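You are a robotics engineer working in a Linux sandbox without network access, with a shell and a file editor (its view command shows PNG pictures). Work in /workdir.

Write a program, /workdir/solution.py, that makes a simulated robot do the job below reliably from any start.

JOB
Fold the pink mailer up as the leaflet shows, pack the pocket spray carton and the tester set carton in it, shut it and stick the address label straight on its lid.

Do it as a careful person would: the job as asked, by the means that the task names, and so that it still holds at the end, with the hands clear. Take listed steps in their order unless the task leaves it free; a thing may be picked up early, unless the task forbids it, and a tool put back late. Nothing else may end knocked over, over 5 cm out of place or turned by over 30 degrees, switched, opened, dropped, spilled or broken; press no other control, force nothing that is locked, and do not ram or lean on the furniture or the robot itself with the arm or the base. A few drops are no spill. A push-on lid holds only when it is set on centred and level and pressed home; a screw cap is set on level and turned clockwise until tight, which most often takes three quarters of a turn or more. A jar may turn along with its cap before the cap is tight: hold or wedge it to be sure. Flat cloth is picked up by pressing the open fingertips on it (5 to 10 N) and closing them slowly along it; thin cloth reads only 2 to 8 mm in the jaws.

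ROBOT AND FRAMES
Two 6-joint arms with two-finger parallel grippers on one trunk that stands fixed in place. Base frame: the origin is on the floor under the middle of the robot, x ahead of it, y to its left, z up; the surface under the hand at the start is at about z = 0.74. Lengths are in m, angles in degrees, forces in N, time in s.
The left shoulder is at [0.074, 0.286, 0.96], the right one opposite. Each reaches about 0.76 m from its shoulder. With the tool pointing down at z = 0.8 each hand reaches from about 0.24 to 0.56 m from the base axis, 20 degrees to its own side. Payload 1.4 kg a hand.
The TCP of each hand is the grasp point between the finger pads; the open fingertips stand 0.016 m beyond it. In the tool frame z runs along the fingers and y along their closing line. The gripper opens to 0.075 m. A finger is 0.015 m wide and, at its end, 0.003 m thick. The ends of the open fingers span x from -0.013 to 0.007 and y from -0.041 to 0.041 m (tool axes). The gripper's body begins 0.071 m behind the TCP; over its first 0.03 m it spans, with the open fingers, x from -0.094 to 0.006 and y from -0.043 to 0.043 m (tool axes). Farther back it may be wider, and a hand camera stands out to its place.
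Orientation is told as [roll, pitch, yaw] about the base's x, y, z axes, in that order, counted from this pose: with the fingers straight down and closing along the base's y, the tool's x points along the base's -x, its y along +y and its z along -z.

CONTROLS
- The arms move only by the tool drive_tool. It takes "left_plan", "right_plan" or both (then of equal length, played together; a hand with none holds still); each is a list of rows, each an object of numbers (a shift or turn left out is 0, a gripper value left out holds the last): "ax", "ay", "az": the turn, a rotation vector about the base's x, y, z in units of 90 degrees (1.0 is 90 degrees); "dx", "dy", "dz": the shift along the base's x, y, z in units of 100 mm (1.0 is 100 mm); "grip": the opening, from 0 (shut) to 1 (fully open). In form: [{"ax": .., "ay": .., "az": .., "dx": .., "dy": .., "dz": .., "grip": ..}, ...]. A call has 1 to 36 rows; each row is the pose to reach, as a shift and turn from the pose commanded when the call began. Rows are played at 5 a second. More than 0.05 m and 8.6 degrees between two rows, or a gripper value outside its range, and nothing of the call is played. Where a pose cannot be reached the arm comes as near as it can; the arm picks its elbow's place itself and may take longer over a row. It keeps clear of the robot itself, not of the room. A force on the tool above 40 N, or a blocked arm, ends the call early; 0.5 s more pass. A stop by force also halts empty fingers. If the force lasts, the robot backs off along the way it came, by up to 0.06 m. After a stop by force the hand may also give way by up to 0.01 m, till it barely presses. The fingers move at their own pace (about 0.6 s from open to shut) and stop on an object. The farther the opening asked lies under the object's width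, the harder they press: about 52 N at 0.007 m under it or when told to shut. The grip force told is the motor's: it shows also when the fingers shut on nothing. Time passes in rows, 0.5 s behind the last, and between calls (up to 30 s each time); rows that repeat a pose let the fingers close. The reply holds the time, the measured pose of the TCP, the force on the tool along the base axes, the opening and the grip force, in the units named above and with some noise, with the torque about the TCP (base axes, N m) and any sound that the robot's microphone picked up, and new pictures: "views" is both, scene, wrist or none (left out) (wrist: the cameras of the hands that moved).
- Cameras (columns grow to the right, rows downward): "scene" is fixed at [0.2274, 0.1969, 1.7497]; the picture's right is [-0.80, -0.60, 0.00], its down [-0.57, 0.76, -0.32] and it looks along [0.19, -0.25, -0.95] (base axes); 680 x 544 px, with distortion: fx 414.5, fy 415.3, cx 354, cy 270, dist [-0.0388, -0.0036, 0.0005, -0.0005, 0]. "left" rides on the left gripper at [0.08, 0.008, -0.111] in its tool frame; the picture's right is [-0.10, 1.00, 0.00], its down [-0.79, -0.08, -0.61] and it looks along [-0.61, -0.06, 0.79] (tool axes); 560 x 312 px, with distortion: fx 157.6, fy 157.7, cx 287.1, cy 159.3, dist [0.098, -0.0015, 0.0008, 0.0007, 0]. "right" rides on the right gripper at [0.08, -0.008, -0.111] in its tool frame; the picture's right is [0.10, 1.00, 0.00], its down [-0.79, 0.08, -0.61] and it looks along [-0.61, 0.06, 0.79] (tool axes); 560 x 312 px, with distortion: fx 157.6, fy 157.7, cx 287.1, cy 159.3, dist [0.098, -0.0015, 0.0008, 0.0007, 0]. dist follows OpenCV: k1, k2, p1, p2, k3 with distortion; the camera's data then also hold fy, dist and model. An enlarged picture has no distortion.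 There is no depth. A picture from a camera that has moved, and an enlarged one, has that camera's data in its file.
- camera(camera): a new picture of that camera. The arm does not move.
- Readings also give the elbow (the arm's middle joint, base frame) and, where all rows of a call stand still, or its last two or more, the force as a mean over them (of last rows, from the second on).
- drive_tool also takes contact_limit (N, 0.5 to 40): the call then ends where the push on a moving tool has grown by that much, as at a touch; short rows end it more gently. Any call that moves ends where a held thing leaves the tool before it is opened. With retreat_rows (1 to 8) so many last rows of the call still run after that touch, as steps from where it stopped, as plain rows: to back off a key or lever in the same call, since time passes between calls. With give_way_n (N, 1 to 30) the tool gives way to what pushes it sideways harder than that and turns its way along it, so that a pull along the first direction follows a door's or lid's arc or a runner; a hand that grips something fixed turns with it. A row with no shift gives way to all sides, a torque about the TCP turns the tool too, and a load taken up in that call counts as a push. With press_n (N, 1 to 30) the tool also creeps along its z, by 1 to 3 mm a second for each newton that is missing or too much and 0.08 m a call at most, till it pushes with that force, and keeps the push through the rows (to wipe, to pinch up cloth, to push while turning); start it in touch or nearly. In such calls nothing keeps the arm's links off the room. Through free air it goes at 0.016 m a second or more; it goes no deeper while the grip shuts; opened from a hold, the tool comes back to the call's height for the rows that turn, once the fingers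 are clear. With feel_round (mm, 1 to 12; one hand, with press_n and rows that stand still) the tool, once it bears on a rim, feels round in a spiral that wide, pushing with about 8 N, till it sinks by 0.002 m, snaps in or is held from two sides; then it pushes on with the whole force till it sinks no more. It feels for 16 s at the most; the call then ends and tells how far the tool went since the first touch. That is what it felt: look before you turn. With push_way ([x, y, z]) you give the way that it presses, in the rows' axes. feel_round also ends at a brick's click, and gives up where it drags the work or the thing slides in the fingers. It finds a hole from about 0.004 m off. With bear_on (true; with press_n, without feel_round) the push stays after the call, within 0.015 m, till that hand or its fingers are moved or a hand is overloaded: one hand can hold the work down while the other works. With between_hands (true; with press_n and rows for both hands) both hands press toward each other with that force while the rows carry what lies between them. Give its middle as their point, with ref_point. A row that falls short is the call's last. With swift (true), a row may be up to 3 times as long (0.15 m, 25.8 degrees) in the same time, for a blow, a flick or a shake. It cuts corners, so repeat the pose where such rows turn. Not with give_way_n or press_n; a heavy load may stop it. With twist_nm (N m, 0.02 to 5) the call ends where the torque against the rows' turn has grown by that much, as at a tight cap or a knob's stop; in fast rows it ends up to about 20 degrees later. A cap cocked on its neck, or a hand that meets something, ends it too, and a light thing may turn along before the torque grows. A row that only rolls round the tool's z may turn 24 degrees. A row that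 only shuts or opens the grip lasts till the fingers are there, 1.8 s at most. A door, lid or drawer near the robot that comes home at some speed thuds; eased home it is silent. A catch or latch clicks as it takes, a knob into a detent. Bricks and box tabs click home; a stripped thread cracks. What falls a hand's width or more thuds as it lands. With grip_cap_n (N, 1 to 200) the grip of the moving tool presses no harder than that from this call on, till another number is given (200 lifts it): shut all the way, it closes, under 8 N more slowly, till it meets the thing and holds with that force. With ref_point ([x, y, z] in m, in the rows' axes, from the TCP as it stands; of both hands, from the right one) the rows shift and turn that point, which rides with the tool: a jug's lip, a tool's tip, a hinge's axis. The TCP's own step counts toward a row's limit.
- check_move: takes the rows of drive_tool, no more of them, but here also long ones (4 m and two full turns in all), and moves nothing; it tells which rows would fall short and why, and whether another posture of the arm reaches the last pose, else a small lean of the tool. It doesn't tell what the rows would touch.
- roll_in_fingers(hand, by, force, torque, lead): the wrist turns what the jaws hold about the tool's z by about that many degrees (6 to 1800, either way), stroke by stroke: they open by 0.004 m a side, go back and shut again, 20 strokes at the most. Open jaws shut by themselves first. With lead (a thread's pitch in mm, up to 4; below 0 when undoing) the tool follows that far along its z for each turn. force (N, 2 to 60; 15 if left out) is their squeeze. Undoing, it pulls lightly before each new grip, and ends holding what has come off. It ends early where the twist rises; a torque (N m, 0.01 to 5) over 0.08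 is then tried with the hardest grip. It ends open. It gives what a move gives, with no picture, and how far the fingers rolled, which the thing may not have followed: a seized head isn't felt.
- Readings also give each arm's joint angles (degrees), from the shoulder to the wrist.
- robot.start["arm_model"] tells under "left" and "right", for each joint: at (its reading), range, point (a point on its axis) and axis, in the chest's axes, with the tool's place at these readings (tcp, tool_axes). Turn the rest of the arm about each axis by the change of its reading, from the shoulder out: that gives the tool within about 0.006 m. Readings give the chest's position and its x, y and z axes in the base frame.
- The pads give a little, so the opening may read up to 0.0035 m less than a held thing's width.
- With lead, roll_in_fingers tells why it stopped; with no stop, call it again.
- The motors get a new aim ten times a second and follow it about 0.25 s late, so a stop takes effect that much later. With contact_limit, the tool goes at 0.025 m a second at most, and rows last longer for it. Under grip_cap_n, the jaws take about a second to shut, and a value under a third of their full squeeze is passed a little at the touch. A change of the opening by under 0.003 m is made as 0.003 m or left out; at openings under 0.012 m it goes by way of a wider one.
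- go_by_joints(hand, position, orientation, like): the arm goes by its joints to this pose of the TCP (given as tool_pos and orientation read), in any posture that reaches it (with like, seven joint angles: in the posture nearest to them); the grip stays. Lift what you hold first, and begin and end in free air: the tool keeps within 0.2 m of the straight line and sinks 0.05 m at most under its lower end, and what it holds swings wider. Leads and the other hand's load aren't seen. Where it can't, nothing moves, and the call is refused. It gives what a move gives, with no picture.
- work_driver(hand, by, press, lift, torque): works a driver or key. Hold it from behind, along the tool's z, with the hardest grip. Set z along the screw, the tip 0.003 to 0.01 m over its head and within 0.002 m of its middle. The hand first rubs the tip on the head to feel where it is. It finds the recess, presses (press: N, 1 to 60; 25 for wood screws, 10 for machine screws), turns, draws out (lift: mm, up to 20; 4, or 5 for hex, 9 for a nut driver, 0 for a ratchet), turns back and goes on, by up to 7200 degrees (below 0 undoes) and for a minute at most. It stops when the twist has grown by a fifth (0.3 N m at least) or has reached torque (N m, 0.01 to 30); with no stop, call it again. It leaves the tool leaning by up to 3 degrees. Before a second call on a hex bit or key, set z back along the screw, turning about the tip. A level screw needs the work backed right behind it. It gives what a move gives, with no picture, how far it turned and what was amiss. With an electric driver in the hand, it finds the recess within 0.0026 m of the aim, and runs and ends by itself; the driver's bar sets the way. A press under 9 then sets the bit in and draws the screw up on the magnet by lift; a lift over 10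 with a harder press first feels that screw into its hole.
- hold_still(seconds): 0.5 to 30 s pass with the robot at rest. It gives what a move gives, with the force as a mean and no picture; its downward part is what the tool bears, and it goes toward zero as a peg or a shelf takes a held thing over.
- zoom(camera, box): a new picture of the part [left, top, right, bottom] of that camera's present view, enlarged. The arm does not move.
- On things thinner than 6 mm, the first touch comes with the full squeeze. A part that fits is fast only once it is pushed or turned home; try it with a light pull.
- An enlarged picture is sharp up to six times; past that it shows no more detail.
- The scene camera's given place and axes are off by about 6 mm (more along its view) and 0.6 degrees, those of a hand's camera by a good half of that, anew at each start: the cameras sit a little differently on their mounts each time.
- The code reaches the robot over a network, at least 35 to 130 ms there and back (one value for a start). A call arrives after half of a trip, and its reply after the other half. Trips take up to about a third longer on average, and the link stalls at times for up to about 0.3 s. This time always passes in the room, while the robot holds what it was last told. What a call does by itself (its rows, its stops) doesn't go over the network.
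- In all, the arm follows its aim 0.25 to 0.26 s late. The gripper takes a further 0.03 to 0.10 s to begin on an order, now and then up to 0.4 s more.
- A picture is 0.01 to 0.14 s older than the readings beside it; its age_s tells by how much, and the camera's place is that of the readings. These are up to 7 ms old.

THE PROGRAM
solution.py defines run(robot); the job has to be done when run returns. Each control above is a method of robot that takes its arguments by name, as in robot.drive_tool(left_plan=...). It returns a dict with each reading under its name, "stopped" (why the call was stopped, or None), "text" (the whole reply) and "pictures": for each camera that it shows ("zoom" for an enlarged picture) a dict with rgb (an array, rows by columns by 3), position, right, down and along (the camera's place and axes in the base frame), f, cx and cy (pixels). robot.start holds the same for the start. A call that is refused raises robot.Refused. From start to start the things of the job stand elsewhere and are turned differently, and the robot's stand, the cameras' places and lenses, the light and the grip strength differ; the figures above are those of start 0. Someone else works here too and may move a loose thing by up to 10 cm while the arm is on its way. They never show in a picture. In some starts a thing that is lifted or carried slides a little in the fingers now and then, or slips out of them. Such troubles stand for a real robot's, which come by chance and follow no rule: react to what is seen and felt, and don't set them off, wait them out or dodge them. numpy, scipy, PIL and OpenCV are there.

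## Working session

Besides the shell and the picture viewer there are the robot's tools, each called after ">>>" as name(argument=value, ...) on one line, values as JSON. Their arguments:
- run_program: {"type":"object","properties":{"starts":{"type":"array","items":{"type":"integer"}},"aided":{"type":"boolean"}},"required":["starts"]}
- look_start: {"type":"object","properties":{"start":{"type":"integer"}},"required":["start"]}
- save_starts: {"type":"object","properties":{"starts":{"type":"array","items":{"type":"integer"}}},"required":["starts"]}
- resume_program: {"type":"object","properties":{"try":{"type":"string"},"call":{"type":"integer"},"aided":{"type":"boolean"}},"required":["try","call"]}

Start 0 reads:
time_s: 0.0
left_tool_pos: [0.2671, 0.0553, 0.9562]
left_orientation: [-0.4, 0.0, -0.1]
left_contact_force: [-0.5, 1.2, -0.3]
left_torque: [-0.02, 0.03, -0.03]
left_finger_gap: 0.075
left_grip_force: 0.0
left_joint angles: [44.1, 17.2, 0.0, 90.2, 72.4, 89.7, 44.0]
left_elbow: [0.13, 0.232, 1.2118]
right_tool_pos: [0.3285, -0.2164, 0.9554]
right_orientation: [0.1, 0.5, -0.1]
right_contact_force: [0.2, -0.3, 0.7]
right_torque: [-0.02, 0.02, -0.02]
right_finger_gap: 0.075
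right_grip_force: 0.0
right_joint angles: [14.9, 11.9, 0.0, 97.1, 71.4, 89.8, 14.9]
right_elbow: [0.1322, -0.2809, 1.2181]
chest position: [0.0001, -0.0001, 0.96]
chest axes: [[1.0, -0.0004, 0.0], [0.0004, 1.0, 0.0], [0.0, 0.0, 1.0]]
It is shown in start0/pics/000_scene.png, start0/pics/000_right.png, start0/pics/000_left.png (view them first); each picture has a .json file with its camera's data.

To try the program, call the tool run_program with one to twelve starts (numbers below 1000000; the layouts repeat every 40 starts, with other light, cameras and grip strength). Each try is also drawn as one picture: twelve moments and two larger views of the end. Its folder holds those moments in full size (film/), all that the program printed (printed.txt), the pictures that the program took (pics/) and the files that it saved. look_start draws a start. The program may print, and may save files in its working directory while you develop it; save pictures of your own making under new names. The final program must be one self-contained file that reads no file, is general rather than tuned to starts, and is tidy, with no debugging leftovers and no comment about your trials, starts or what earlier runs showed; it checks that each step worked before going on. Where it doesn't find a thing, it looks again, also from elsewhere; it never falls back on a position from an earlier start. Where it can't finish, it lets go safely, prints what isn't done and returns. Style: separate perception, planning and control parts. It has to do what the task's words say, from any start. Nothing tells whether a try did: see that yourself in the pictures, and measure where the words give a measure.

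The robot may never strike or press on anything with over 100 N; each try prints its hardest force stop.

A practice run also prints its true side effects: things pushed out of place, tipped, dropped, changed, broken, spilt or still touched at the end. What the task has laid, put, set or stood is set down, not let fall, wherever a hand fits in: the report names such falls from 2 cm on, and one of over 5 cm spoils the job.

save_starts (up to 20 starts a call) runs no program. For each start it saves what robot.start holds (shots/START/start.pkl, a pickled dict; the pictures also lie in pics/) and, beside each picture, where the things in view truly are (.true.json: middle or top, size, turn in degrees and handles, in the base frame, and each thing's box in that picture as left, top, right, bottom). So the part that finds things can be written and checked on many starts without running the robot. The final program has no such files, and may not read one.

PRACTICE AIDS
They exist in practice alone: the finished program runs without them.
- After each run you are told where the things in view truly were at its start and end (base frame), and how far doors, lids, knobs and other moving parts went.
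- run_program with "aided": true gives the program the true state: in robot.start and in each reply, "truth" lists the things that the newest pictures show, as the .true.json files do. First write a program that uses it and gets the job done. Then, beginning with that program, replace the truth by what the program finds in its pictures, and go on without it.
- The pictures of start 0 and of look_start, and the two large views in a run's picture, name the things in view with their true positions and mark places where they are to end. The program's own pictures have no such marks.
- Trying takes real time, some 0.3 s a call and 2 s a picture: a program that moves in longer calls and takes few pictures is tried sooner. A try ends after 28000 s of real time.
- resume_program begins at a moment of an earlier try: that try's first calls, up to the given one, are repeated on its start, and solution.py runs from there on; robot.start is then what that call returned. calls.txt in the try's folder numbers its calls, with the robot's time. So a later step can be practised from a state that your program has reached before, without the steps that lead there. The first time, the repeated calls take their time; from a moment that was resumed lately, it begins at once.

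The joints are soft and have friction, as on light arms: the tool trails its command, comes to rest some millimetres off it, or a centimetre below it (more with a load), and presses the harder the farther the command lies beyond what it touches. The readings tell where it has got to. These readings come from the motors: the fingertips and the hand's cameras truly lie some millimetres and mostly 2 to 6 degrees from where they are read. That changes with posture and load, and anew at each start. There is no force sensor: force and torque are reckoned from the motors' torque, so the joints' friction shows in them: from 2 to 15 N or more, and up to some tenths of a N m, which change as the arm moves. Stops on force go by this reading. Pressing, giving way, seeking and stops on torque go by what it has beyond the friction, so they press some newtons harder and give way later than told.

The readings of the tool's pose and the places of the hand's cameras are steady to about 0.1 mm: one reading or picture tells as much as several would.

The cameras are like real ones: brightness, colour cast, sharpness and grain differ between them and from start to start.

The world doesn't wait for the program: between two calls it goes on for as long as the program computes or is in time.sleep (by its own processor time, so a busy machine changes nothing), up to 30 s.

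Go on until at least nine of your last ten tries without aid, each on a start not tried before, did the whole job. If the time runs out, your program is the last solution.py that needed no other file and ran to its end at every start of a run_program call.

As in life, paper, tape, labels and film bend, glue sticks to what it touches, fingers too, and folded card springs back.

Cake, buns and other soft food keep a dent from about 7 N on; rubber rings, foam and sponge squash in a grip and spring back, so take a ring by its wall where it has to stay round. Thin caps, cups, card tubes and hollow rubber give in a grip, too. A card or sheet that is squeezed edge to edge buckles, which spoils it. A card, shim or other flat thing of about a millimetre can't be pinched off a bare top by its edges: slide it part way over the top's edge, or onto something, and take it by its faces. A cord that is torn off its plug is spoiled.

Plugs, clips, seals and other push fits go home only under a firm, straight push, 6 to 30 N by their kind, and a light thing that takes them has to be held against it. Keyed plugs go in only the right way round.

```bash
cd /workdir; ls -laR . | head -50; cat start0/pics/*.json; nproc; free -g; python3 -V
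```

```text
.:
total 16
drwxr-xr-x  4 agent agent 4096 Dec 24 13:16 .
drwxr-xr-x 22 root  root  4096 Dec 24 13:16 ..
drwxr-xr-x  2 agent agent 4096 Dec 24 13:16 pics
drwxr-xr-x  3 agent agent 4096 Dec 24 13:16 start0

./pics:
total 8
drwxr-xr-x 2 agent agent 4096 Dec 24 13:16 .
drwxr-xr-x 4 agent agent 4096 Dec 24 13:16 ..

./start0:
total 12
drwxr-xr-x 3 agent agent 4096 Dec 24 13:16 .
drwxr-xr-x 4 agent agent 4096 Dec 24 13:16 ..
drwxr-xr-x 2 agent agent 4096 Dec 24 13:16 pics

./start0/pics:
total 1004
drwxr-xr-x 2 agent agent   4096 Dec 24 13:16 .
drwxr-xr-x 3 agent agent   4096 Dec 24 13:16 ..
-rw-r--r-- 1 agent agent    272 Jan  1  1970 000_left.json
-rw-r--r-- 1 agent agent 279319 Jan  1  1970 000_left.png
-rw-r--r-- 1 agent agent    275 Jan  1  1970 000_right.json
-rw-r--r-- 1 agent agent 269095 Jan  1  1970 000_right.png
-rw-r--r-- 1 agent agent    277 Jan  1  1970 000_scene.json
-rw-r--r-- 1 agent agent 451930 Jan  1  1970 000_scene.png
{"position": [0.1863, 0.064, 1.0666], "right": [0.1002, 0.995, -0.007], "down": [0.787, -0.075, 0.6123], "along": [0.6088, -0.0668, -0.7905], "f": 157.6, "cx": 287.1, "cy": 159.3, "fy": 157.7, "dist": [0.098, -0.0015, 0.0008, 0.0007, 0], "model": "radial", "age_s": 0.072}{"position": [0.2502, -0.224, 1.0666], "right": [-0.0961, 0.9954, 0.0028], "down": [0.7922, 0.0748, 0.6056], "along": [0.6026, 0.0604, -0.7957], "f": 157.6, "cx": 287.1, "cy": 159.3, "fy": 157.7, "dist": [0.098, -0.0015, 0.0008, 0.0007, 0], "model": "radial", "age_s": 0.099}{"position": [0.2274, 0.1969, 1.7497], "right": [-0.8022, -0.5971, 0.0], "down": [-0.5664, 0.7609, -0.3166], "along": [0.189, -0.2539, -0.9486], "f": 414.5, "cx": 354.0, "cy": 270.0, "fy": 415.3, "dist": [-0.0388, -0.0036, 0.0005, -0.0005, 0], "model": "radial", "age_s": 0.07}2
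               total        used        free      shared  buff/cache   available
Mem:               3           0           3           0           0           3
Swap:              0           0           0
Python 3.13.15
```

View /workdir/start0/pics/000_scene.png

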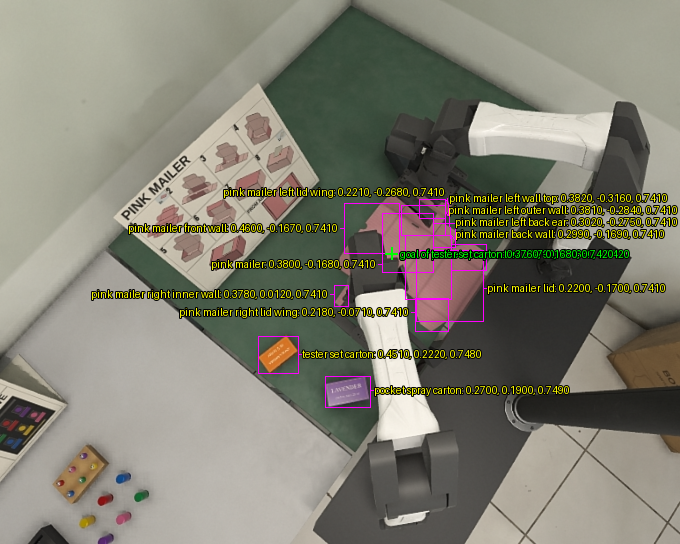

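View /workdir/start0/pics/000_right.png

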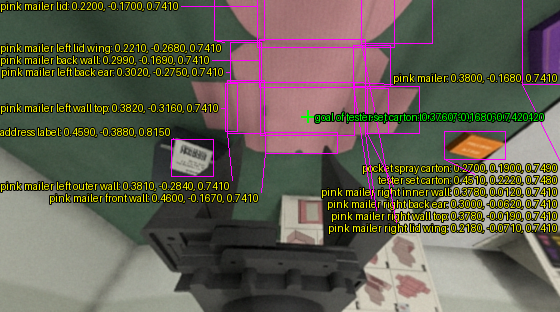

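View /workdir/start0/pics/000_left.png

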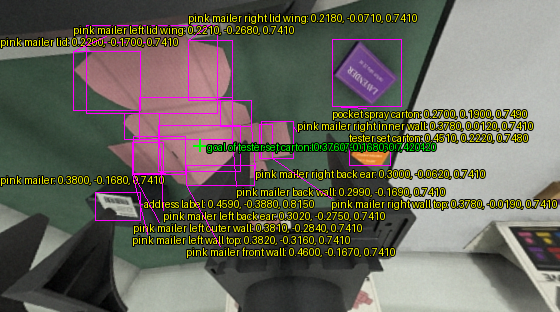

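>>> save_starts(starts=[0,1,2,3,4,5,6,7,8,9,10,11,12,13,14,15,16,17,18,19])

```text
shots/0: start.pkl, pics/000_scene.true.json, pics/000_right.true.json, pics/000_left.true.json
shots/1: start.pkl, pics/000_scene.true.json, pics/000_right.true.json, pics/000_left.true.json
shots/2: start.pkl, pics/000_scene.true.json, pics/000_right.true.json, pics/000_left.true.json
shots/3: start.pkl, pics/000_scene.true.json, pics/000_right.true.json, pics/000_left.true.json
shots/4: start.pkl, pics/000_scene.true.json, pics/000_right.true.json, pics/000_left.true.json
shots/5: start.pkl, pics/000_scene.true.json, pics/000_right.true.json, pics/000_left.true.json
shots/6: start.pkl, pics/000_scene.true.json, pics/000_right.true.json, pics/000_left.true.json
shots/7: start.pkl, pics/000_scene.true.json, pics/000_right.true.json, pics/000_left.true.json
shots/8: start.pkl, pics/000_scene.true.json, pics/000_right.true.json, pics/000_left.true.json
shots/9: start.pkl, pics/000_scene.true.json, pics/000_right.true.json, pics/000_left.true.json
shots/10: start.pkl, pics/000_scene.true.json, pics/000_right.true.json, pics/000_left.true.json
shots/11: start.pkl, pics/000_scene.true.json, pics/000_right.true.json, pics/000_left.true.json
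shots/12: start.pkl, pics/000_scene.true.json, pics/000_right.true.json, pics/000_left.true.json
shots/13: start.pkl, pics/000_scene.true.json, pics/000_right.true.json, pics/000_left.true.json
shots/14: start.pkl, pics/000_scene.true.json, pics/000_right.true.json, pics/000_left.true.json
shots/15: start.pkl, pics/000_scene.true.json, pics/000_right.true.json, pics/000_left.true.json
shots/16: start.pkl, pics/000_scene.true.json, pics/000_right.true.json, pics/000_left.true.json
shots/17: start.pkl, pics/000_scene.true.json, pics/000_right.true.json, pics/000_left.true.json
shots/18: start.pkl, pics/000_scene.true.json, pics/000_right.true.json, pics/000_left.true.json
shots/19: start.pkl, pics/000_scene.true.json, pics/000_right.true.json, pics/000_left.true.json
```

```bash
cd /workdir; ls -R shots/0; cat shots/0/pics/000_scene.true.json; echo; cat shots/0/pics/000_right.true.json; echo; python3 -c "
import pickle
d=pickle.load(open('shots/0/start.pkl','rb'))
for k,v in d.items():
    if k=='pictures':
        for c,p in v.items(): print(c,{a:(b if a!='rgb' else b.shape) for a,b in p.items()})
    else: print(k,v)
"; pip list 2>/dev/null
```

```text
shots/0:
pics
start.pkl

shots/0/pics:
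000_left.json
000_left.png
000_left.true.json
000_right.json
000_right.png
000_right.true.json
000_scene.json
000_scene.png
000_scene.true.json
{"time_s": 0.0, "things": [{"name": "pink mailer", "centre": [0.38, -0.168, 0.741], "size": [0.174, 0.102, 0.002], "yaw": 91.0, "tilt": 0, "foot_top_z": [0.74, 0.742], "box": [382, 213, 433, 272]}, {"name": "pocket spray carton", "centre": [0.27, 0.19, 0.749], "size": [0.095, 0.052, 0.018], "yaw": -132.0, "tilt": 0, "foot_top_z": [0.74, 0.758], "box": [325, 376, 370, 407]}, {"name": "pink mailer inside", "top": [0.376, -0.168, 0.742], "size": [0.132, 0.076], "yaw": 91.0}, {"name": "tester set carton", "centre": [0.451, 0.222, 0.748], "size": [0.082, 0.046, 0.017], "yaw": 76.0, "tilt": 0, "foot_top_z": [0.74, 0.757], "box": [258, 336, 298, 373]}, {"name": "address label", "centre": [0.459, -0.388, 0.815], "size": [0.06, 0.08, 0.0], "yaw": -117.0, "tilt": 0, "foot_top_z": [0.815, 0.816]}, {"name": "pink mailer back wall", "centre": [0.299, -0.169, 0.741], "moves": "turns", "axis": [-0.01, 1.0, 0.0], "pivot": [0.329, -0.168, 0.741], "now": -0.0, "shut_open": [90.0, 0.0], "box": [405, 235, 451, 299]}, {"name": "pink mailer left back ear", "centre": [0.302, -0.275, 0.741], "handles": [[0.306, -0.292, 0.741]], "moves": "turns", "axis": [-1.0, -0.01, 0.0], "pivot": [0.3, -0.253, 0.741], "now": 0.0, "shut_open": [90.0, 0.0], "box": [433, 223, 455, 247]}, {"name": "pink mailer left outer wall", "centre": [0.381, -0.284, 0.741], "moves": "turns", "axis": [-1.0, -0.01, 0.0], "pivot": [0.381, -0.255, 0.741], "now": -0.0, "shut_open": [90.0, 0.0], "box": [401, 205, 445, 235]}, {"name": "pink mailer lid", "centre": [0.22, -0.17, 0.741], "moves": "turns", "axis": [-0.01, 1.0, 0.0], "pivot": [0.27, -0.169, 0.741], "now": -0.0, "shut_open": [90.0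, 0.0], "box": [416, 250, 483, 321]}, {"name": "pink mailer left wall top", "centre": [0.382, -0.316, 0.741], "moves": "turns", "axis": [-1.0, -0.01, 0.0], "pivot": [0.382, -0.313, 0.741], "now": -0.0, "shut_open": [90.0, 0.0], "box": [419, 199, 445, 218]}, {"name": "pink mailer right inner wall", "centre": [0.378, 0.012, 0.741], "handles": [[0.378, 0.033, 0.741]], "moves": "turns", "axis": [1.0, 0.01, 0.0], "pivot": [0.378, -0.016, 0.741], "now": -0.0, "shut_open": [90.0, 0.0], "box": [334, 285, 348, 306]}, {"name": "pink mailer left lid wing", "centre": [0.221, -0.268, 0.741], "handles": [[0.211, -0.289, 0.741]], "moves": "turns", "axis": [-1.0, -0.01, 0.0], "pivot": [0.223, -0.247, 0.741], "now": 0.0, "shut_open": [90.0, 0.0], "box": [451, 244, 486, 270]}, {"name": "pink mailer right back ear", "centre": [0.3, -0.062, 0.741], "handles": [[0.303, -0.045, 0.741]], "moves": "turns", "axis": [1.0, 0.01, 0.0], "pivot": [0.298, -0.085, 0.741], "now": 0.0, "shut_open": [90.0, 0.0]}, {"name": "pink mailer right wall top", "centre": [0.378, -0.019, 0.741], "moves": "turns", "axis": [1.0, 0.01, 0.0], "pivot": [0.378, -0.022, 0.741], "now": -0.0, "shut_open": [90.0, 0.0]}, {"name": "pink mailer right lid wing", "centre": [0.218, -0.071, 0.741], "handles": [[0.208, -0.051, 0.741]], "moves": "turns", "axis": [1.0, 0.01, 0.0], "pivot": [0.221, -0.092, 0.741], "now": 0.0, "shut_open": [90.0, 0.0], "box": [415, 298, 448, 331]}, {"name": "pink mailer front wall", "centre": [0.46, -0.167, 0.741], "moves": "turns", "axis": [0.01, -1.0, 0.0], "pivot": [0.431, -0.167, 0.741], "now": 0.0, "shut_open": [90.0, 0.0], "box": [344, 203, 399, 253]}]}
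{"time_s": 0.0, "things": [{"name": "pink mailer", "centre": [0.38, -0.168, 0.741], "size": [0.174, 0.102, 0.002], "yaw": 91.0, "tilt": 0, "foot_top_z": [0.74, 0.742], "box": [260, 82, 354, 135]}, {"name": "pocket spray carton", "centre": [0.27, 0.19, 0.749], "size": [0.095, 0.052, 0.018], "yaw": -132.0, "tilt": 0, "foot_top_z": [0.74, 0.758], "box": [522, -18, 623, 84]}, {"name": "pink mailer inside", "top": [0.376, -0.168, 0.742], "size": [0.132, 0.076], "yaw": 91.0}, {"name": "tester set carton", "centre": [0.451, 0.222, 0.748], "size": [0.082, 0.046, 0.017], "yaw": 76.0, "tilt": 0, "foot_top_z": [0.74, 0.757], "box": [444, 131, 505, 159]}, {"name": "address label", "centre": [0.459, -0.388, 0.815], "size": [0.06, 0.08, 0.0], "yaw": -117.0, "tilt": 0, "foot_top_z": [0.815, 0.816], "box": [171, 139, 213, 176]}, {"name": "pink mailer back wall", "centre": [0.299, -0.169, 0.741], "moves": "turns", "axis": [-0.01, 1.0, 0.0], "pivot": [0.329, -0.168, 0.741], "now": -0.0, "shut_open": [90.0, 0.0], "box": [259, 39, 365, 87]}, {"name": "pink mailer left back ear", "centre": [0.302, -0.275, 0.741], "handles": [[0.306, -0.292, 0.741]], "moves": "turns", "axis": [-1.0, -0.01, 0.0], "pivot": [0.3, -0.253, 0.741], "now": 0.0, "shut_open": [90.0, 0.0], "box": [230, 42, 261, 82]}, {"name": "pink mailer left outer wall", "centre": [0.381, -0.284, 0.741], "moves": "turns", "axis": [-1.0, -0.01, 0.0], "pivot": [0.381, -0.255, 0.741], "now": -0.0, "shut_open": [90.0, 0.0], "box": [227, 80, 264, 133]}, {"name": "pink mailer lid", "centre": [0.22, -0.17, 0.741], "moves": "turns", "axis": [-0.01, 1.0, 0.0], "pivot": [0.27, -0.169, 0.741], "now": -0.0, "shut_open": [90.0, 0.0], "box": [257, -64, 394, 47]}, {"name": "pink mailer left wall top", "centre": [0.382, -0.316, 0.741], "moves": "turns",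 "axis": [-1.0, -0.01, 0.0], "pivot": [0.382, -0.313, 0.741], "now": -0.0, "shut_open": [90.0, 0.0], "box": [225, 83, 237, 131]}, {"name": "pink mailer right inner wall", "centre": [0.378, 0.012, 0.741], "handles": [[0.378, 0.033, 0.741]], "moves": "turns", "axis": [1.0, 0.01, 0.0], "pivot": [0.378, -0.016, 0.741], "now": -0.0, "shut_open": [90.0, 0.0], "box": [367, 86, 419, 133]}, {"name": "pink mailer left lid wing", "centre": [0.221, -0.268, 0.741], "handles": [[0.211, -0.289, 0.741]], "moves": "turns", "axis": [-1.0, -0.01, 0.0], "pivot": [0.223, -0.247, 0.741], "now": 0.0, "shut_open": [90.0, 0.0], "box": [214, -60, 264, 40]}, {"name": "pink mailer right back ear", "centre": [0.3, -0.062, 0.741], "handles": [[0.303, -0.045, 0.741]], "moves": "turns", "axis": [1.0, 0.01, 0.0], "pivot": [0.298, -0.085, 0.741], "now": 0.0, "shut_open": [90.0, 0.0], "box": [353, 45, 390, 86]}, {"name": "pink mailer right wall top", "centre": [0.378, -0.019, 0.741], "moves": "turns", "axis": [1.0, 0.01, 0.0], "pivot": [0.378, -0.022, 0.741], "now": -0.0, "shut_open": [90.0, 0.0], "box": [365, 88, 388, 133]}, {"name": "pink mailer right lid wing", "centre": [0.218, -0.071, 0.741], "handles": [[0.208, -0.051, 0.741]], "moves": "turns", "axis": [1.0, 0.01, 0.0], "pivot": [0.221, -0.092, 0.741], "now": 0.0, "shut_open": [90.0, 0.0], "box": [361, -68, 432, 43]}, {"name": "pink mailer front wall", "centre": [0.46, -0.167, 0.741], "moves": "turns", "axis": [0.01, -1.0, 0.0], "pivot": [0.431, -0.167, 0.741], "now": 0.0, "shut_open": [90.0, 0.0], "box": [265, 132, 337, 153]}]}
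stopped None
text time_s: 0.0
left_tool_pos: [0.2671, 0.0553, 0.9562]
left_orientation: [-0.4, 0.0, -0.1]
left_contact_force: [-0.5, 1.2, -0.3]
left_torque: [-0.02, 0.03, -0.03]
left_finger_gap: 0.075
left_grip_force: 0.0
left_joint angles: [44.1, 17.2, 0.0, 90.2, 72.4, 89.7, 44.0]
left_elbow: [0.13, 0.232, 1.2118]
right_tool_pos: [0.3285, -0.2164, 0.9554]
right_orientation: [0.1, 0.5, -0.1]
right_contact_force: [0.2, -0.3, 0.7]
right_torque: [-0.02, 0.02, -0.02]
right_finger_gap: 0.075
right_grip_force: 0.0
right_joint angles: [14.9, 11.9, 0.0, 97.1, 71.4, 89.8, 14.9]
right_elbow: [0.1322, -0.2809, 1.2181]
chest position: [0.0001, -0.0001, 0.96]
chest axes: [[1.0, -0.0004, 0.0], [0.0004, 1.0, 0.0], [0.0, 0.0, 1.0]]
time_s 0.0
left_tool_pos [0.2671, 0.0553, 0.9562]
left_orientation [-0.4, 0.0, -0.1]
left_contact_force [-0.5, 1.2, -0.3]
left_torque [-0.02, 0.03, -0.03]
left_finger_gap 0.075
left_grip_force 0.0
left_joint angles [44.1, 17.2, 0.0, 90.2, 72.4, 89.7, 44.0]
left_elbow [0.13, 0.232, 1.2118]
right_tool_pos [0.3285, -0.2164, 0.9554]
right_orientation [0.1, 0.5, -0.1]
right_contact_force [0.2, -0.3, 0.7]
right_torque [-0.02, 0.02, -0.02]
right_finger_gap 0.075
right_grip_force 0.0
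right_joint angles [14.9, 11.9, 0.0, 97.1, 71.4, 89.8, 14.9]
right_elbow [0.1322, -0.2809, 1.2181]
chest position [0.0001, -0.0001, 0.96]
chest axes [[1.0, -0.0004, 0.0], [0.0004, 1.0, 0.0], [0.0, 0.0, 1.0]]
scene {'position': array([0.2274, 0.1969, 1.7497]), 'right': array([-0.8022, -0.5971,  0.    ]), 'down': array([-0.5664,  0.7609, -0.3166]), 'along': array([ 0.189 , -0.2539, -0.9486]), 'f': 414.5, 'cx': 354.0, 'cy': 270.0, 'fy': 415.3, 'dist': array([-0.0388, -0.0036,  0.0005, -0.0005,  0.    ]), 'model': 'radial', 'age_s': 0.07, 'rgb': (544, 680, 3)}
right {'position': array([ 0.2502, -0.224 ,  1.0666]), 'right': array([-0.0961,  0.9954,  0.0028]), 'down': array([0.7922, 0.0748, 0.6056]), 'along': array([ 0.6026,  0.0604, -0.7957]), 'f': 157.6, 'cx': 287.1, 'cy': 159.3, 'fy': 157.7, 'dist': array([ 0.098 , -0.0015,  0.0008,  0.0007,  0.    ]), 'model': 'radial', 'age_s': 0.099, 'rgb': (312, 560, 3)}
left {'position': array([0.1863, 0.064 , 1.0666]), 'right': array([ 0.1002,  0.995 , -0.007 ]), 'down': array([ 0.787 , -0.075 ,  0.6123]), 'along': array([ 0.6088, -0.0668, -0.7905]), 'f': 157.6, 'cx': 287.1, 'cy': 159.3, 'fy': 157.7, 'dist': array([ 0.098 , -0.0015,  0.0008,  0.0007,  0.    ]), 'model': 'radial', 'age_s': 0.072, 'rgb': (312, 560, 3)}
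arm_model {'left': {'at': [44.12, 17.17, 0.0, 90.18, 72.41, 89.71, 44.0], 'range': [[-148.0, 173.0], [-88.0, 118.0], [0.0, 0.0], [2.0, 175.0], [-88.0, 88.0], [2.0, 178.0], [-118.0, 118.0]], 'point': [[0.06, 0.3, -0.0409], [0.0743, 0.2861, 0.0], [0.0743, 0.2861, 0.0], [0.1303, 0.2318, 0.2522], [0.311, 0.0565, 0.2364], [0.3396, 0.0288, 0.1626], [0.3112, 0.0561, 0.1271]], 'axis': [[0.0, 0.0, -1.0], [0.6962, 0.7178, 0.0], [0.0, 0.0, 0.0], [0.6962, 0.7178, 0.0], [0.6962, 0.7178, 0.0], [0.7178, -0.6962, 0.0041], [0.0006, 0.0065, 1.0]], 'slides': [False, False, False, False, False, False, False], 'tcp': [0.2671, 0.0553, -0.0038], 'tool_axes': [[-1.0, 0.0021, 0.0006], [0.0021, 1.0, -0.0065], [-0.0006, -0.0065, -1.0]]}, 'right': {'at': [14.85, 11.86, 0.0, 97.14, 71.43, 89.75, 14.9], 'range': [[-148.0, 173.0], [-88.0, 118.0], [0.0, 0.0], [2.0, 175.0], [-88.0, 88.0], [2.0, 178.0], [-118.0, 118.0]], 'point': [[0.06, -0.3, -0.0409], [0.0793, -0.2948, 0.0], [0.0793, -0.2948, 0.0], [0.1318, -0.2809, 0.2584], [0.3746, -0.2166, 0.2353], [0.4122, -0.2066, 0.161], [0.3737, -0.2166, 0.126]], 'axis': [[0.0, 0.0, 1.0], [-0.2563, 0.9666, 0.0], [0.0, 0.0, 0.0], [-0.2563, 0.9666, 0.0], [-0.2563, 0.9666, 0.0], [-0.9666, -0.2563, 0.0077], [-0.0085, 0.0022, -1.0]], 'slides': [False, False, False, False, False, False, False], 'tcp': [0.3286, -0.2163, -0.0046], 'tool_axes': [[-1.0, 0.0009, 0.0085], [0.0009, 1.0, 0.0022], [-0.0085, 0.0022, -1.0]]}}
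```

View /workdir/shots/0/pics/000_scene.png

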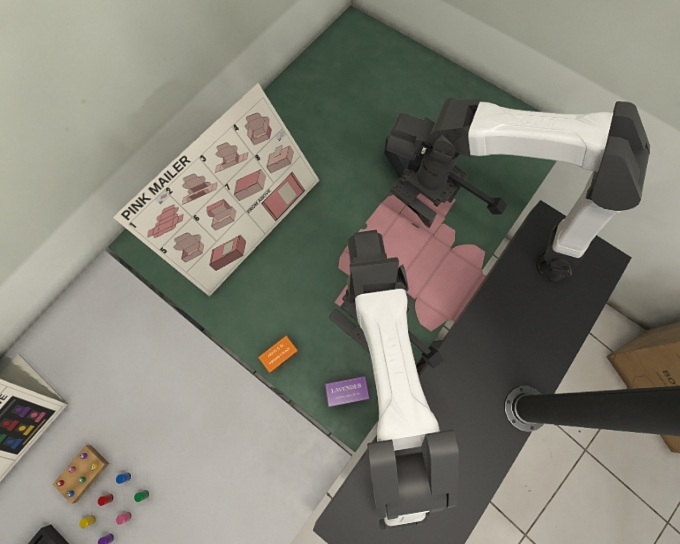

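```bash
cd /workdir; cat > /tmp/m.py <<'E'
import json,glob
from PIL import Image
ims=[Image.open(f'shots/{i}/pics/000_scene.png').resize((510,408)) for i in range(12)]
M=Image.new('RGB',(510*4,408*3))
for i,im in enumerate(ims): M.paste(im,((i%4)*510,(i//4)*408))
M.save('/tmp/mont.png')
for i in range(20):
    T={}
    for c in ['scene','left','right']:
        for t in json.load(open(f'shots/{i}/pics/000_{c}.true.json'))['things']: T[t['name']]=t
    print(i)
    for n,t in T.items():
        if 'moves' not in t: print('   ',n,t.get('centre',t.get('top')),t['size'],t['yaw'])
E
python3 /tmp/m.py
```

```text
0
    pink mailer [0.38, -0.168, 0.741] [0.174, 0.102, 0.002] 91.0
    pocket spray carton [0.27, 0.19, 0.749] [0.095, 0.052, 0.018] -132.0
    pink mailer inside [0.376, -0.168, 0.742] [0.132, 0.076] 91.0
    tester set carton [0.451, 0.222, 0.748] [0.082, 0.046, 0.017] 76.0
    address label [0.459, -0.388, 0.815] [0.06, 0.08, 0.0] -117.0
1
    pink mailer [0.49, -0.077, 0.741] [0.174, 0.102, 0.002] -66.0
    pocket spray carton [0.435, 0.255, 0.749] [0.095, 0.052, 0.018] 137.0
    pink mailer inside [0.493, -0.076, 0.742] [0.132, 0.076] -66.0
    tester set carton [0.613, 0.194, 0.748] [0.082, 0.046, 0.017] -76.0
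    address label [0.49, -0.405, 0.815] [0.06, 0.08, 0.0] -56.0
    label feeder [0.526, -0.381, 0.777] [0.12, 0.118, 0.075] -56.0
2
    pink mailer [0.455, -0.029, 0.741] [0.174, 0.102, 0.002] -131.0
    pocket spray carton [0.349, 0.158, 0.749] [0.095, 0.052, 0.018] 20.0
    pink mailer inside [0.458, -0.031, 0.742] [0.132, 0.076] -131.0
    tester set carton [0.463, 0.245, 0.748] [0.082, 0.046, 0.017] -15.0
    address label [0.382, -0.293, 0.815] [0.06, 0.08, 0.0] -103.0
    label feeder [0.424, -0.303, 0.777] [0.12, 0.118, 0.075] -103.0
3
    pink mailer [0.496, -0.137, 0.741] [0.174, 0.102, 0.002] -1.0
    pocket spray carton [0.385, 0.206, 0.749] [0.095, 0.052, 0.018] 97.0
    pink mailer inside [0.496, -0.133, 0.742] [0.132, 0.076] -1.0
    tester set carton [0.631, 0.233, 0.748] [0.082, 0.046, 0.017] -146.0
    address label [0.431, -0.392, 0.815] [0.06, 0.08, 0.0] -121.0
    label feeder [0.468, -0.414, 0.777] [0.12, 0.118, 0.075] -121.0
4
    pink mailer [0.289, 0.006, 0.741] [0.174, 0.102, 0.002] -83.0
    pocket spray carton [0.242, 0.289, 0.749] [0.095, 0.052, 0.018] -132.0
    pink mailer inside [0.293, 0.006, 0.742] [0.132, 0.076] -83.0
    tester set carton [0.52, 0.275, 0.748] [0.082, 0.046, 0.017] 1.0
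    address label [0.23, -0.312, 0.815] [0.06, 0.08, 0.0] -67.0
5
    pink mailer [0.341, 0.105, 0.741] [0.174, 0.102, 0.002] 132.0
    pocket spray carton [0.327, 0.306, 0.749] [0.095, 0.052, 0.018] 28.0
    pink mailer inside [0.338, 0.103, 0.742] [0.132, 0.076] 132.0
    tester set carton [0.528, 0.297, 0.748] [0.082, 0.046, 0.017] -125.0
    address label [0.356, -0.237, 0.815] [0.06, 0.08, 0.0] -92.0
6
    pink mailer [0.34, 0.003, 0.741] [0.174, 0.102, 0.002] -76.0
    pocket spray carton [0.274, 0.252, 0.749] [0.095, 0.052, 0.018] 51.0
    pink mailer inside [0.344, 0.004, 0.743] [0.132, 0.076] -76.0
    tester set carton [0.448, 0.224, 0.748] [0.082, 0.046, 0.017] 4.0
    address label [0.449, -0.347, 0.815] [0.06, 0.08, 0.0] -73.0
7
    pink mailer [0.374, 0.027, 0.741] [0.174, 0.102, 0.002] -110.0
    pocket spray carton [0.369, 0.295, 0.749] [0.095, 0.052, 0.018] -34.0
    pink mailer inside [0.378, 0.025, 0.742] [0.132, 0.076] -110.0
    tester set carton [0.517, 0.297, 0.748] [0.082, 0.046, 0.017] -145.0
    address label [0.433, -0.366, 0.815] [0.06, 0.08, 0.0] -95.0
8
    pink mailer [0.373, -0.042, 0.741] [0.174, 0.102, 0.002] -104.0
    pocket spray carton [0.312, 0.27, 0.749] [0.095, 0.052, 0.018] -3.0
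    pink mailer inside [0.377, -0.043, 0.742] [0.132, 0.076] -104.0
    tester set carton [0.465, 0.223, 0.748] [0.082, 0.046, 0.017] -25.0
    address label [0.395, -0.377, 0.815] [0.06, 0.08, 0.0] -66.0
9
    pink mailer [0.474, -0.018, 0.741] [0.174, 0.102, 0.002] 76.0
    pocket spray carton [0.376, 0.257, 0.749] [0.095, 0.052, 0.018] 57.0
    pink mailer inside [0.47, -0.017, 0.742] [0.132, 0.076] 76.0
    tester set carton [0.226, 0.242, 0.748] [0.082, 0.046, 0.017] 61.0
    address label [0.275, -0.26, 0.815] [0.06, 0.08, 0.0] -78.0
    label feeder [0.317, -0.251, 0.777] [0.12, 0.118, 0.075] -78.0
10
    pink mailer [0.519, 0.053, 0.741] [0.174, 0.102, 0.002] 161.0
    pocket spray carton [0.397, 0.32, 0.749] [0.095, 0.052, 0.018] -111.0
    pink mailer inside [0.518, 0.049, 0.742] [0.132, 0.076] 161.0
    tester set carton [0.558, 0.33, 0.748] [0.082, 0.046, 0.017] -47.0
    address label [0.433, -0.325, 0.815] [0.06, 0.08, 0.0] -90.0
    label feeder [0.476, -0.325, 0.777] [0.12, 0.118, 0.075] -90.0
11
    pink mailer [0.407, -0.054, 0.741] [0.174, 0.102, 0.002] 8.0
    pocket spray carton [0.256, 0.326, 0.749] [0.095, 0.052, 0.018] 38.0
    pink mailer inside [0.406, -0.05, 0.742] [0.132, 0.076] 8.0
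    tester set carton [0.409, 0.368, 0.748] [0.082, 0.046, 0.017] -105.0
    address label [0.333, -0.275, 0.815] [0.06, 0.08, 0.0] -90.0
    label feeder [0.376, -0.275, 0.777] [0.12, 0.118, 0.075] -90.0
12
    pink mailer [0.447, 0.026, 0.741] [0.174, 0.102, 0.002] -68.0
    pocket spray carton [0.4, 0.293, 0.749] [0.095, 0.052, 0.018] 7.0
    pink mailer inside [0.451, 0.027, 0.742] [0.132, 0.076] -68.0
    tester set carton [0.5, 0.311, 0.748] [0.082, 0.046, 0.017] -100.0
    address label [0.527, -0.339, 0.815] [0.06, 0.08, 0.0] -74.0
13
    pink mailer [0.424, -0.044, 0.741] [0.174, 0.102, 0.002] 36.0
    pocket spray carton [0.455, 0.36, 0.749] [0.095, 0.052, 0.018] 97.0
    pink mailer inside [0.422, -0.041, 0.742] [0.132, 0.076] 36.0
    tester set carton [0.633, 0.167, 0.748] [0.082, 0.046, 0.017] 99.0
    address label [0.468, -0.279, 0.815] [0.06, 0.08, 0.0] -56.0
14
    pink mailer [0.334, 0.058, 0.741] [0.174, 0.102, 0.002] -158.0
    pocket spray carton [0.261, 0.303, 0.749] [0.095, 0.052, 0.018] -180.0
    pink mailer inside [0.336, 0.055, 0.742] [0.132, 0.076] -158.0
    tester set carton [0.401, 0.308, 0.748] [0.082, 0.046, 0.017] 153.0
    address label [0.448, -0.277, 0.815] [0.06, 0.08, 0.0] -82.0
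15
    pink mailer [0.356, 0.013, 0.741] [0.174, 0.102, 0.002] -105.0
    pocket spray carton [0.317, 0.301, 0.749] [0.095, 0.052, 0.018] 79.0
    pink mailer inside [0.36, 0.012, 0.742] [0.132, 0.076] -105.0
    tester set carton [0.447, 0.301, 0.748] [0.082, 0.046, 0.017] 22.0
    address label [0.32, -0.312, 0.815] [0.06, 0.08, 0.0] -104.0
16
    pink mailer [0.407, -0.042, 0.741] [0.174, 0.102, 0.002] -108.0
    pocket spray carton [0.441, 0.219, 0.749] [0.095, 0.052, 0.018] 39.0
    pink mailer inside [0.411, -0.043, 0.742] [0.132, 0.076] -108.0
    tester set carton [0.56, 0.308, 0.748] [0.082, 0.046, 0.017] -55.0
    address label [0.454, -0.326, 0.815] [0.06, 0.08, 0.0] -105.0
17
    pink mailer [0.33, -0.009, 0.741] [0.174, 0.102, 0.002] -153.0
    pocket spray carton [0.281, 0.172, 0.749] [0.095, 0.052, 0.018] 77.0
    pink mailer inside [0.332, -0.013, 0.742] [0.132, 0.076] -153.0
    tester set carton [0.472, 0.195, 0.748] [0.082, 0.046, 0.017] 159.0
    address label [0.412, -0.329, 0.815] [0.06, 0.08, 0.0] -128.0
18
    pink mailer [0.431, 0.048, 0.741] [0.174, 0.102, 0.002] -116.0
    pocket spray carton [0.38, 0.272, 0.749] [0.095, 0.052, 0.018] -138.0
    pink mailer inside [0.434, 0.047, 0.742] [0.132, 0.076] -116.0
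    tester set carton [0.62, 0.22, 0.748] [0.082, 0.046, 0.017] 113.0
    address label [0.298, -0.241, 0.815] [0.06, 0.08, 0.0] -87.0
    label feeder [0.341, -0.239, 0.777] [0.12, 0.118, 0.075] -87.0
19
    pink mailer [0.458, 0.041, 0.741] [0.174, 0.102, 0.002] -121.0
    pocket spray carton [0.377, 0.347, 0.749] [0.095, 0.052, 0.018] 168.0
    pink mailer inside [0.461, 0.039, 0.742] [0.132, 0.076] -121.0
    tester set carton [0.584, 0.355, 0.748] [0.082, 0.046, 0.017] -75.0
    address label [0.38, -0.255, 0.815] [0.06, 0.08, 0.0] -87.0
    label feeder [0.423, -0.253, 0.777] [0.12, 0.118, 0.075] -87.0
```

View /tmp/mont.png

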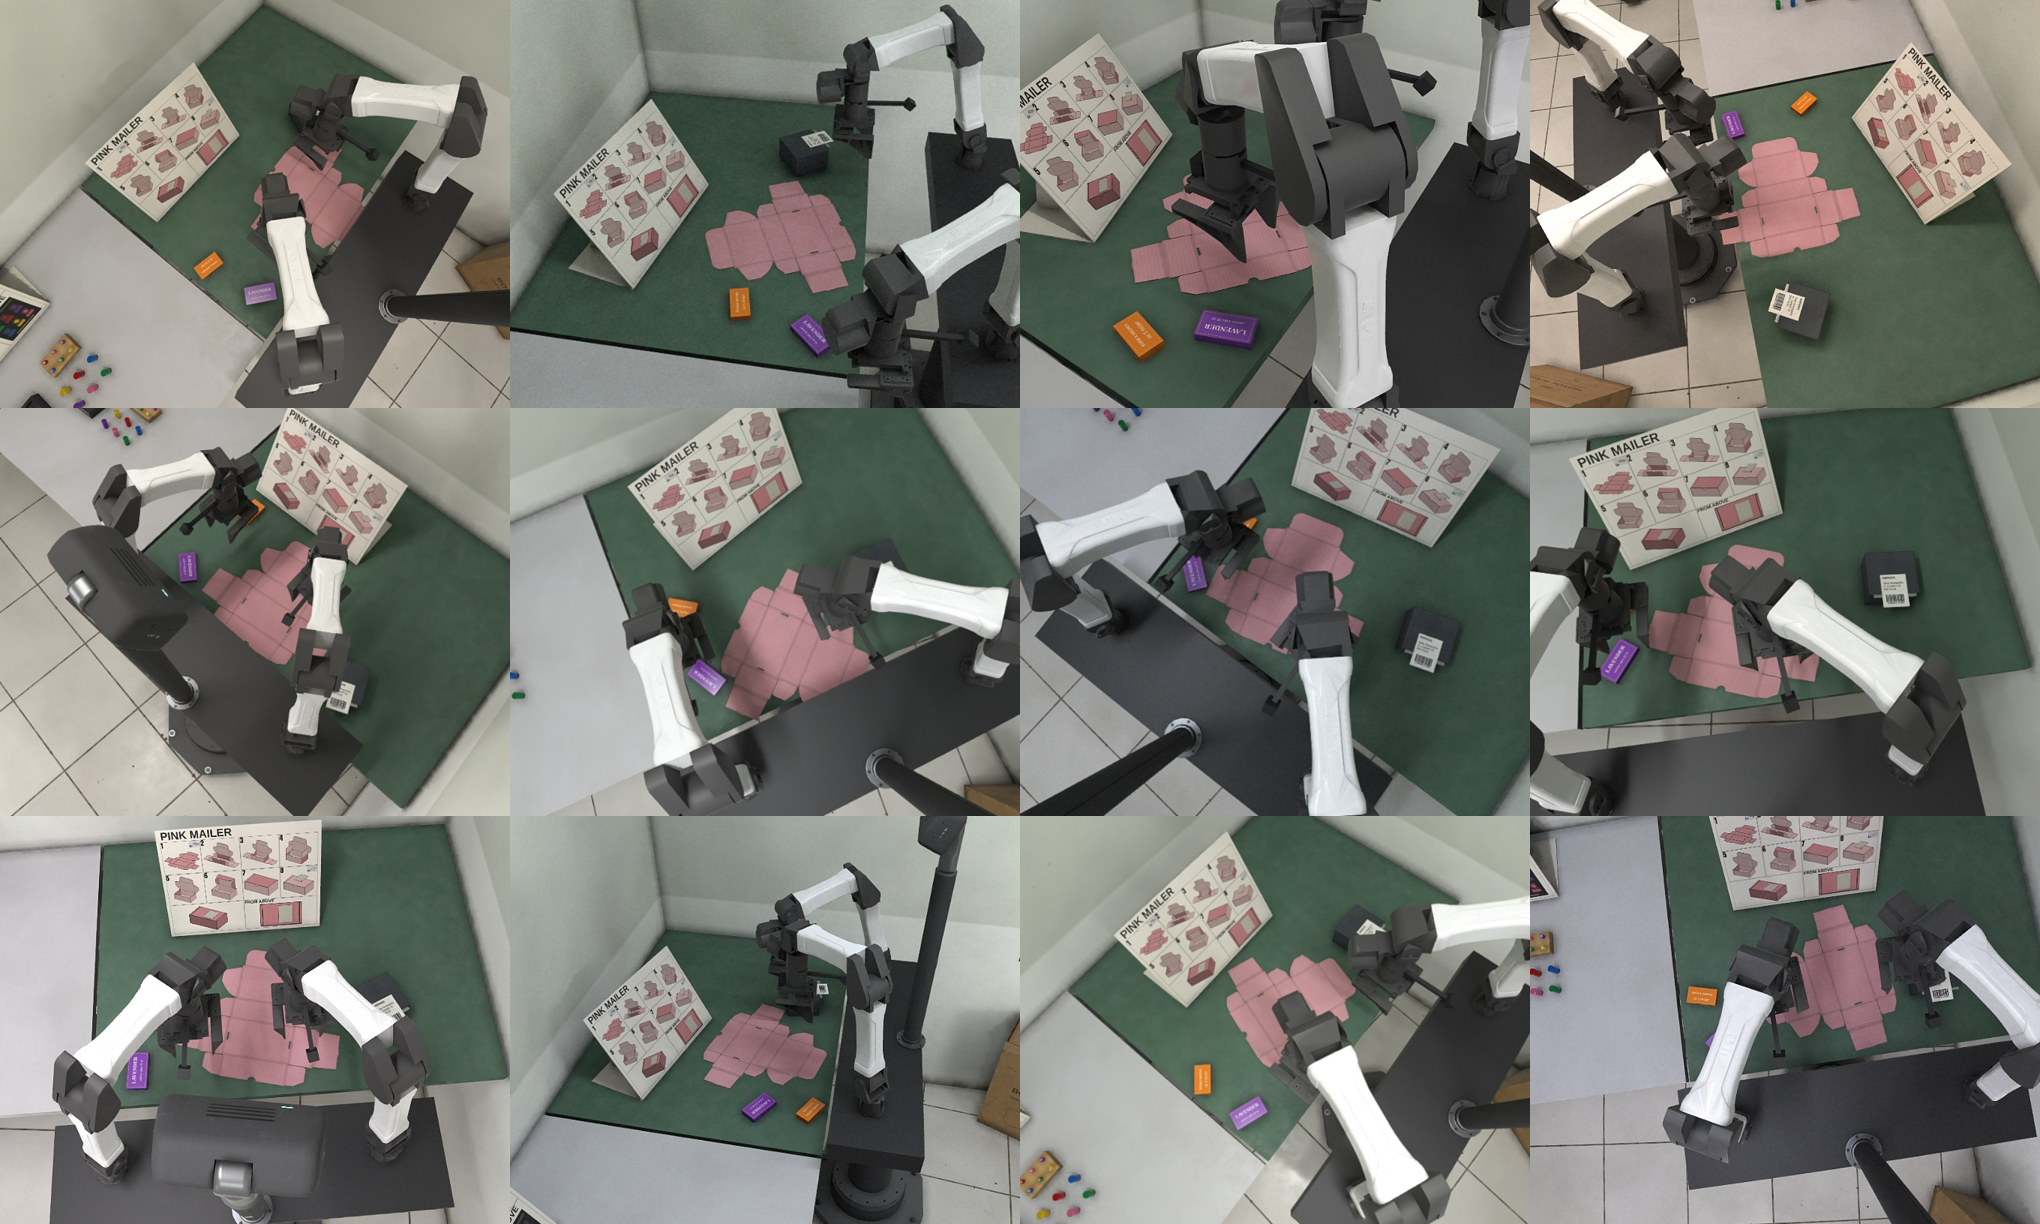

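```bash
cd /workdir; cat > solution.py <<'E'
import numpy as np
from PIL import Image
def move(robot, L, R):
    s=robot.hold_still(seconds=0.5)
    dl=np.array(L)-s['left_tool_pos']; dr=np.array(R)-s['right_tool_pos']
    n=int(max(np.linalg.norm(dl),np.linalg.norm(dr))/0.04)+1
    f=lambda d:[dict(dx=d[0]*10*k/n,dy=d[1]*10*k/n,dz=d[2]*10*k/n) for k in range(1,n+1)]
    r=robot.drive_tool(left_plan=f(dl),right_plan=f(dr))
    print(r['text']); return r
def run(robot):
    move(robot,[0.25,0.45,1.0],[0.25,-0.5,1.0])
    robot.camera(camera='scene')
    for b in ([200,0,440,170],[205,15,320,100],[315,10,435,95],[205,70,320,160],[315,65,435,155],[240,170,460,380],[440,190,540,290]):
        r=robot.zoom(camera='scene',box=b); print(r['text'], r['pictures']['zoom']['rgb'].shape)
E
```

```text
(no output)
```

>>> run_program(starts=[8], aided=true)

```text
start 8: the program ran to its end; ended at 5 s after 10 calls; force stops 0; side effects: none; picture: runs/002_start8/film.png
truly, at the start (base frame, m): pink mailer middle [0.373, -0.042, 0.741], turned -104.0 degrees; pocket spray carton middle [0.312, 0.27, 0.749], turned -3.0 degrees; pink mailer inside top [0.377, -0.043, 0.742], turned -104.0 degrees; tester set carton middle [0.465, 0.223, 0.748], turned -25.0 degrees; address label middle [0.395, -0.377, 0.815], turned -66.0 degrees; pink mailer right front ear middle [0.271, -0.127, 0.741], turned to -0.0 degrees (shut 90.0, open 0.0); pink mailer right outer wall middle [0.345, -0.156, 0.741], turned to -0.0 degrees (shut 90.0, open 0.0); pink mailer right wall top middle [0.337, -0.187, 0.741], turned to -0.0 degrees (shut 90.0, open 0.0); pink mailer right inner wall middle [0.33, -0.217, 0.741], turned to -0.0 degrees (shut 90.0, open 0.0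); pink mailer front wall middle [0.295, -0.023, 0.741], turned to 0.0 degrees (shut 90.0, open 0.0); pink mailer right back ear middle [0.424, -0.165, 0.741], turned to 0.0 degrees (shut 90.0, open 0.0); pink mailer back wall middle [0.451, -0.062, 0.741], turned to -0.0 degrees (shut 90.0, open 0.0); pink mailer left front ear middle [0.321, 0.08, 0.741], turned to -0.0 degrees (shut 90.0, open 0.0); pink mailer right lid wing middle [0.505, -0.176, 0.741], turned to 0.0 degrees (shut 90.0, open 0.0); pink mailer left outer wall middle [0.4, 0.071, 0.741], turned to -0.0 degrees (shut 90.0, open 0.0); pink mailer left wall top middle [0.408, 0.102, 0.741], turned to -0.0 degrees (shut 90.0, open 0.0)
truly, at the end (base frame, m): pink mailer middle [0.373, -0.042, 0.741], turned -104.0 degrees; pocket spray carton middle [0.312, 0.27, 0.749], turned -3.0 degrees; pink mailer inside top [0.377, -0.043, 0.742], turned -104.0 degrees; tester set carton middle [0.465, 0.223, 0.748], turned -25.0 degrees; address label middle [0.395, -0.377, 0.815], turned -66.0 degrees; label feeder middle [0.435, -0.36, 0.777], turned -66.0 degrees; pink mailer right inner wall middle [0.33, -0.217, 0.741], turned to -0.0 degrees (shut 90.0, open 0.0); pink mailer right wall top middle [0.337, -0.187, 0.741], turned to -0.0 degrees (shut 90.0, open 0.0); pink mailer left inner wall middle [0.415, 0.132, 0.741], turned to -0.0 degrees (shut 90.0, open 0.0); pink mailer right outer wall middle [0.345, -0.156, 0.741], turned to -0.0 degrees (shut 90.0, open 0.0)
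truly, parts that move: pink mailer right front ear turns from 90 (shut) to 0 (open) degrees: -0 at the start, -0 to -0 on the way, -0 at the end; pink mailer right outer wall turns from 90 (shut) to 0 (open) degrees: -0 at the start, -0 to -0 on the way, -0 at the end; pink mailer right wall top turns from 90 (shut) to 0 (open) degrees: -0 at the start, -0 to -0 on the way, -0 at the end; pink mailer right inner wall turns from 90 (shut) to 0 (open) degrees: -0 at the start, -0 to -0 on the way, -0 at the end; pink mailer front wall turns from 90 (shut) to 0 (open) degrees: 0 at the start, 0 to 0 on the way, 0 at the end; pink mailer right back ear turns from 90 (shut) to 0 (open) degrees: 0 at the start, 0 to 0 on the way, 0 at the end; pink mailer back wall turns from 90 (shut) to 0 (open) degrees: -0 at the start, -0 to -0 on the way, -0 at the end; pink mailer left front ear turns from 90 (shut) to 0 (open) degrees: -0 at the start, -0 to -0 on the way, -0 at the end
time_s: 3.7
left_tool_pos: [0.2476, 0.4501, 0.9986]
left_orientation: [-0.2, 0.2, 0.0]
left_contact_force: [-2.8, -2.2, -1.2]
left_torque: [0.04, 0.08, 0.05]
left_finger_gap: 0.0751
left_grip_force: 0.1
left_joint angles: [-33.0, 1.1, 0.0, 99.2, 79.9, 89.9, -33.1]
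left_elbow: [0.081, 0.3141, 1.2241]
right_tool_pos: [0.2476, -0.5006, 0.9989]
right_orientation: [-0.3, 0.2, -0.3]
right_contact_force: [-2.2, 2.1, -2.0]
right_torque: [-0.06, 0.01, -0.02]
right_finger_gap: 0.0751
right_grip_force: 0.0
right_joint angles: [-40.7, 7.5, 0.0, 92.4, 80.1, 90.4, -40.4]
right_elbow: [0.1011, -0.336, 1.2218]
left joints allow a turn about the tool's z of: [80.0, -160.0]
right joints allow a turn about the tool's z of: [170.0, -80.0]
chest position: [-0.0001, -0.0001, 0.96]
chest axes: [[1.0, 0.0, 0.0], [0.0, 1.0, 0.0], [0.0, 0.0, 1.0]]
2.81 times; it has an f, cx and cy of its own (545, 680, 3)
5.87 times; it has an f, cx and cy of its own (545, 680, 3)
5.64 times; it has an f, cx and cy of its own (545, 680, 3)
5.88 times; it has an f, cx and cy of its own (545, 680, 3)
5.64 times; it has an f, cx and cy of its own (545, 680, 3)
2.60 times; it has an f, cx and cy of its own (545, 680, 3)
5.45 times; it has an f, cx and cy of its own (545, 680, 3)
```

```bash
cd /workdir; ls -R runs/002_start8; cat runs/002_start8/calls.txt
```

```text
runs/002_start8:
calls.txt
film
film.png
pics
printed.txt
solution.py

runs/002_start8/film:
00_0s.png
01_0s.png
02_0s.png
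03_4s.png
04_4s.png
05_4s.png
06_4s.png
07_4s.png
08_4s.png
09_5s.png
10_5s.png
11_5s.png

runs/002_start8/pics:
000_left.json
000_left.png
000_right.json
000_right.png
000_scene.json
000_scene.png
003_scene.json
003_scene.png
004_zoom.json
004_zoom.png
005_zoom.json
005_zoom.png
006_zoom.json
006_zoom.png
007_zoom.json
007_zoom.png
008_zoom.json
008_zoom.png
009_zoom.json
009_zoom.png
010_zoom.json
010_zoom.png
1 1.1 s hold_still
2 3.7 s drive_tool
3 3.9 s camera
4 4.0 s zoom
5 4.2 s zoom
6 4.3 s zoom
7 4.5 s zoom
8 4.6 s zoom
9 4.7 s zoom
10 4.9 s zoom
```

View /workdir/runs/002_start8/pics/004_zoom.png

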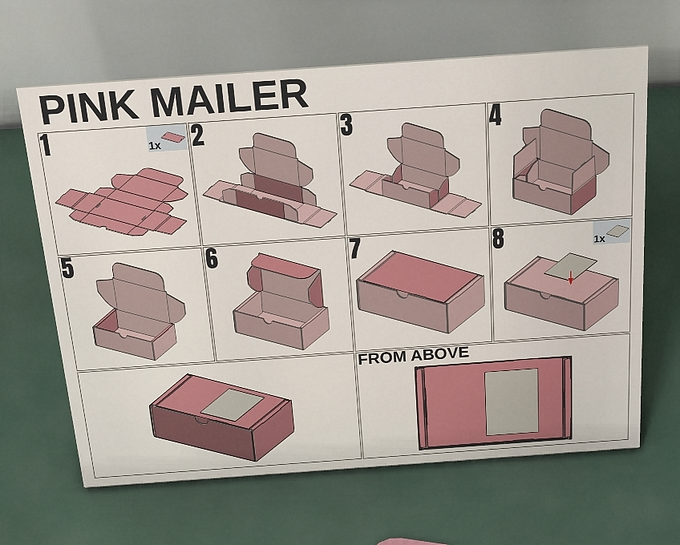

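```bash
cd /workdir; python3 -c "
from PIL import Image
M=Image.new('RGB',(1360,1090))
for i in range(4): M.paste(Image.open(f'runs/002_start8/pics/00{5+i}_zoom.png'),((i%2)*680,(i//2)*545))
M.save('/tmp/a.png')
M=Image.new('RGB',(1360,545))
for i,n in enumerate(['009','010']): M.paste(Image.open(f'runs/002_start8/pics/{n}_zoom.png'),((i%2)*680,(i//2)*545))
M.save('/tmp/b.png')
"
```

```text
(no output)
```

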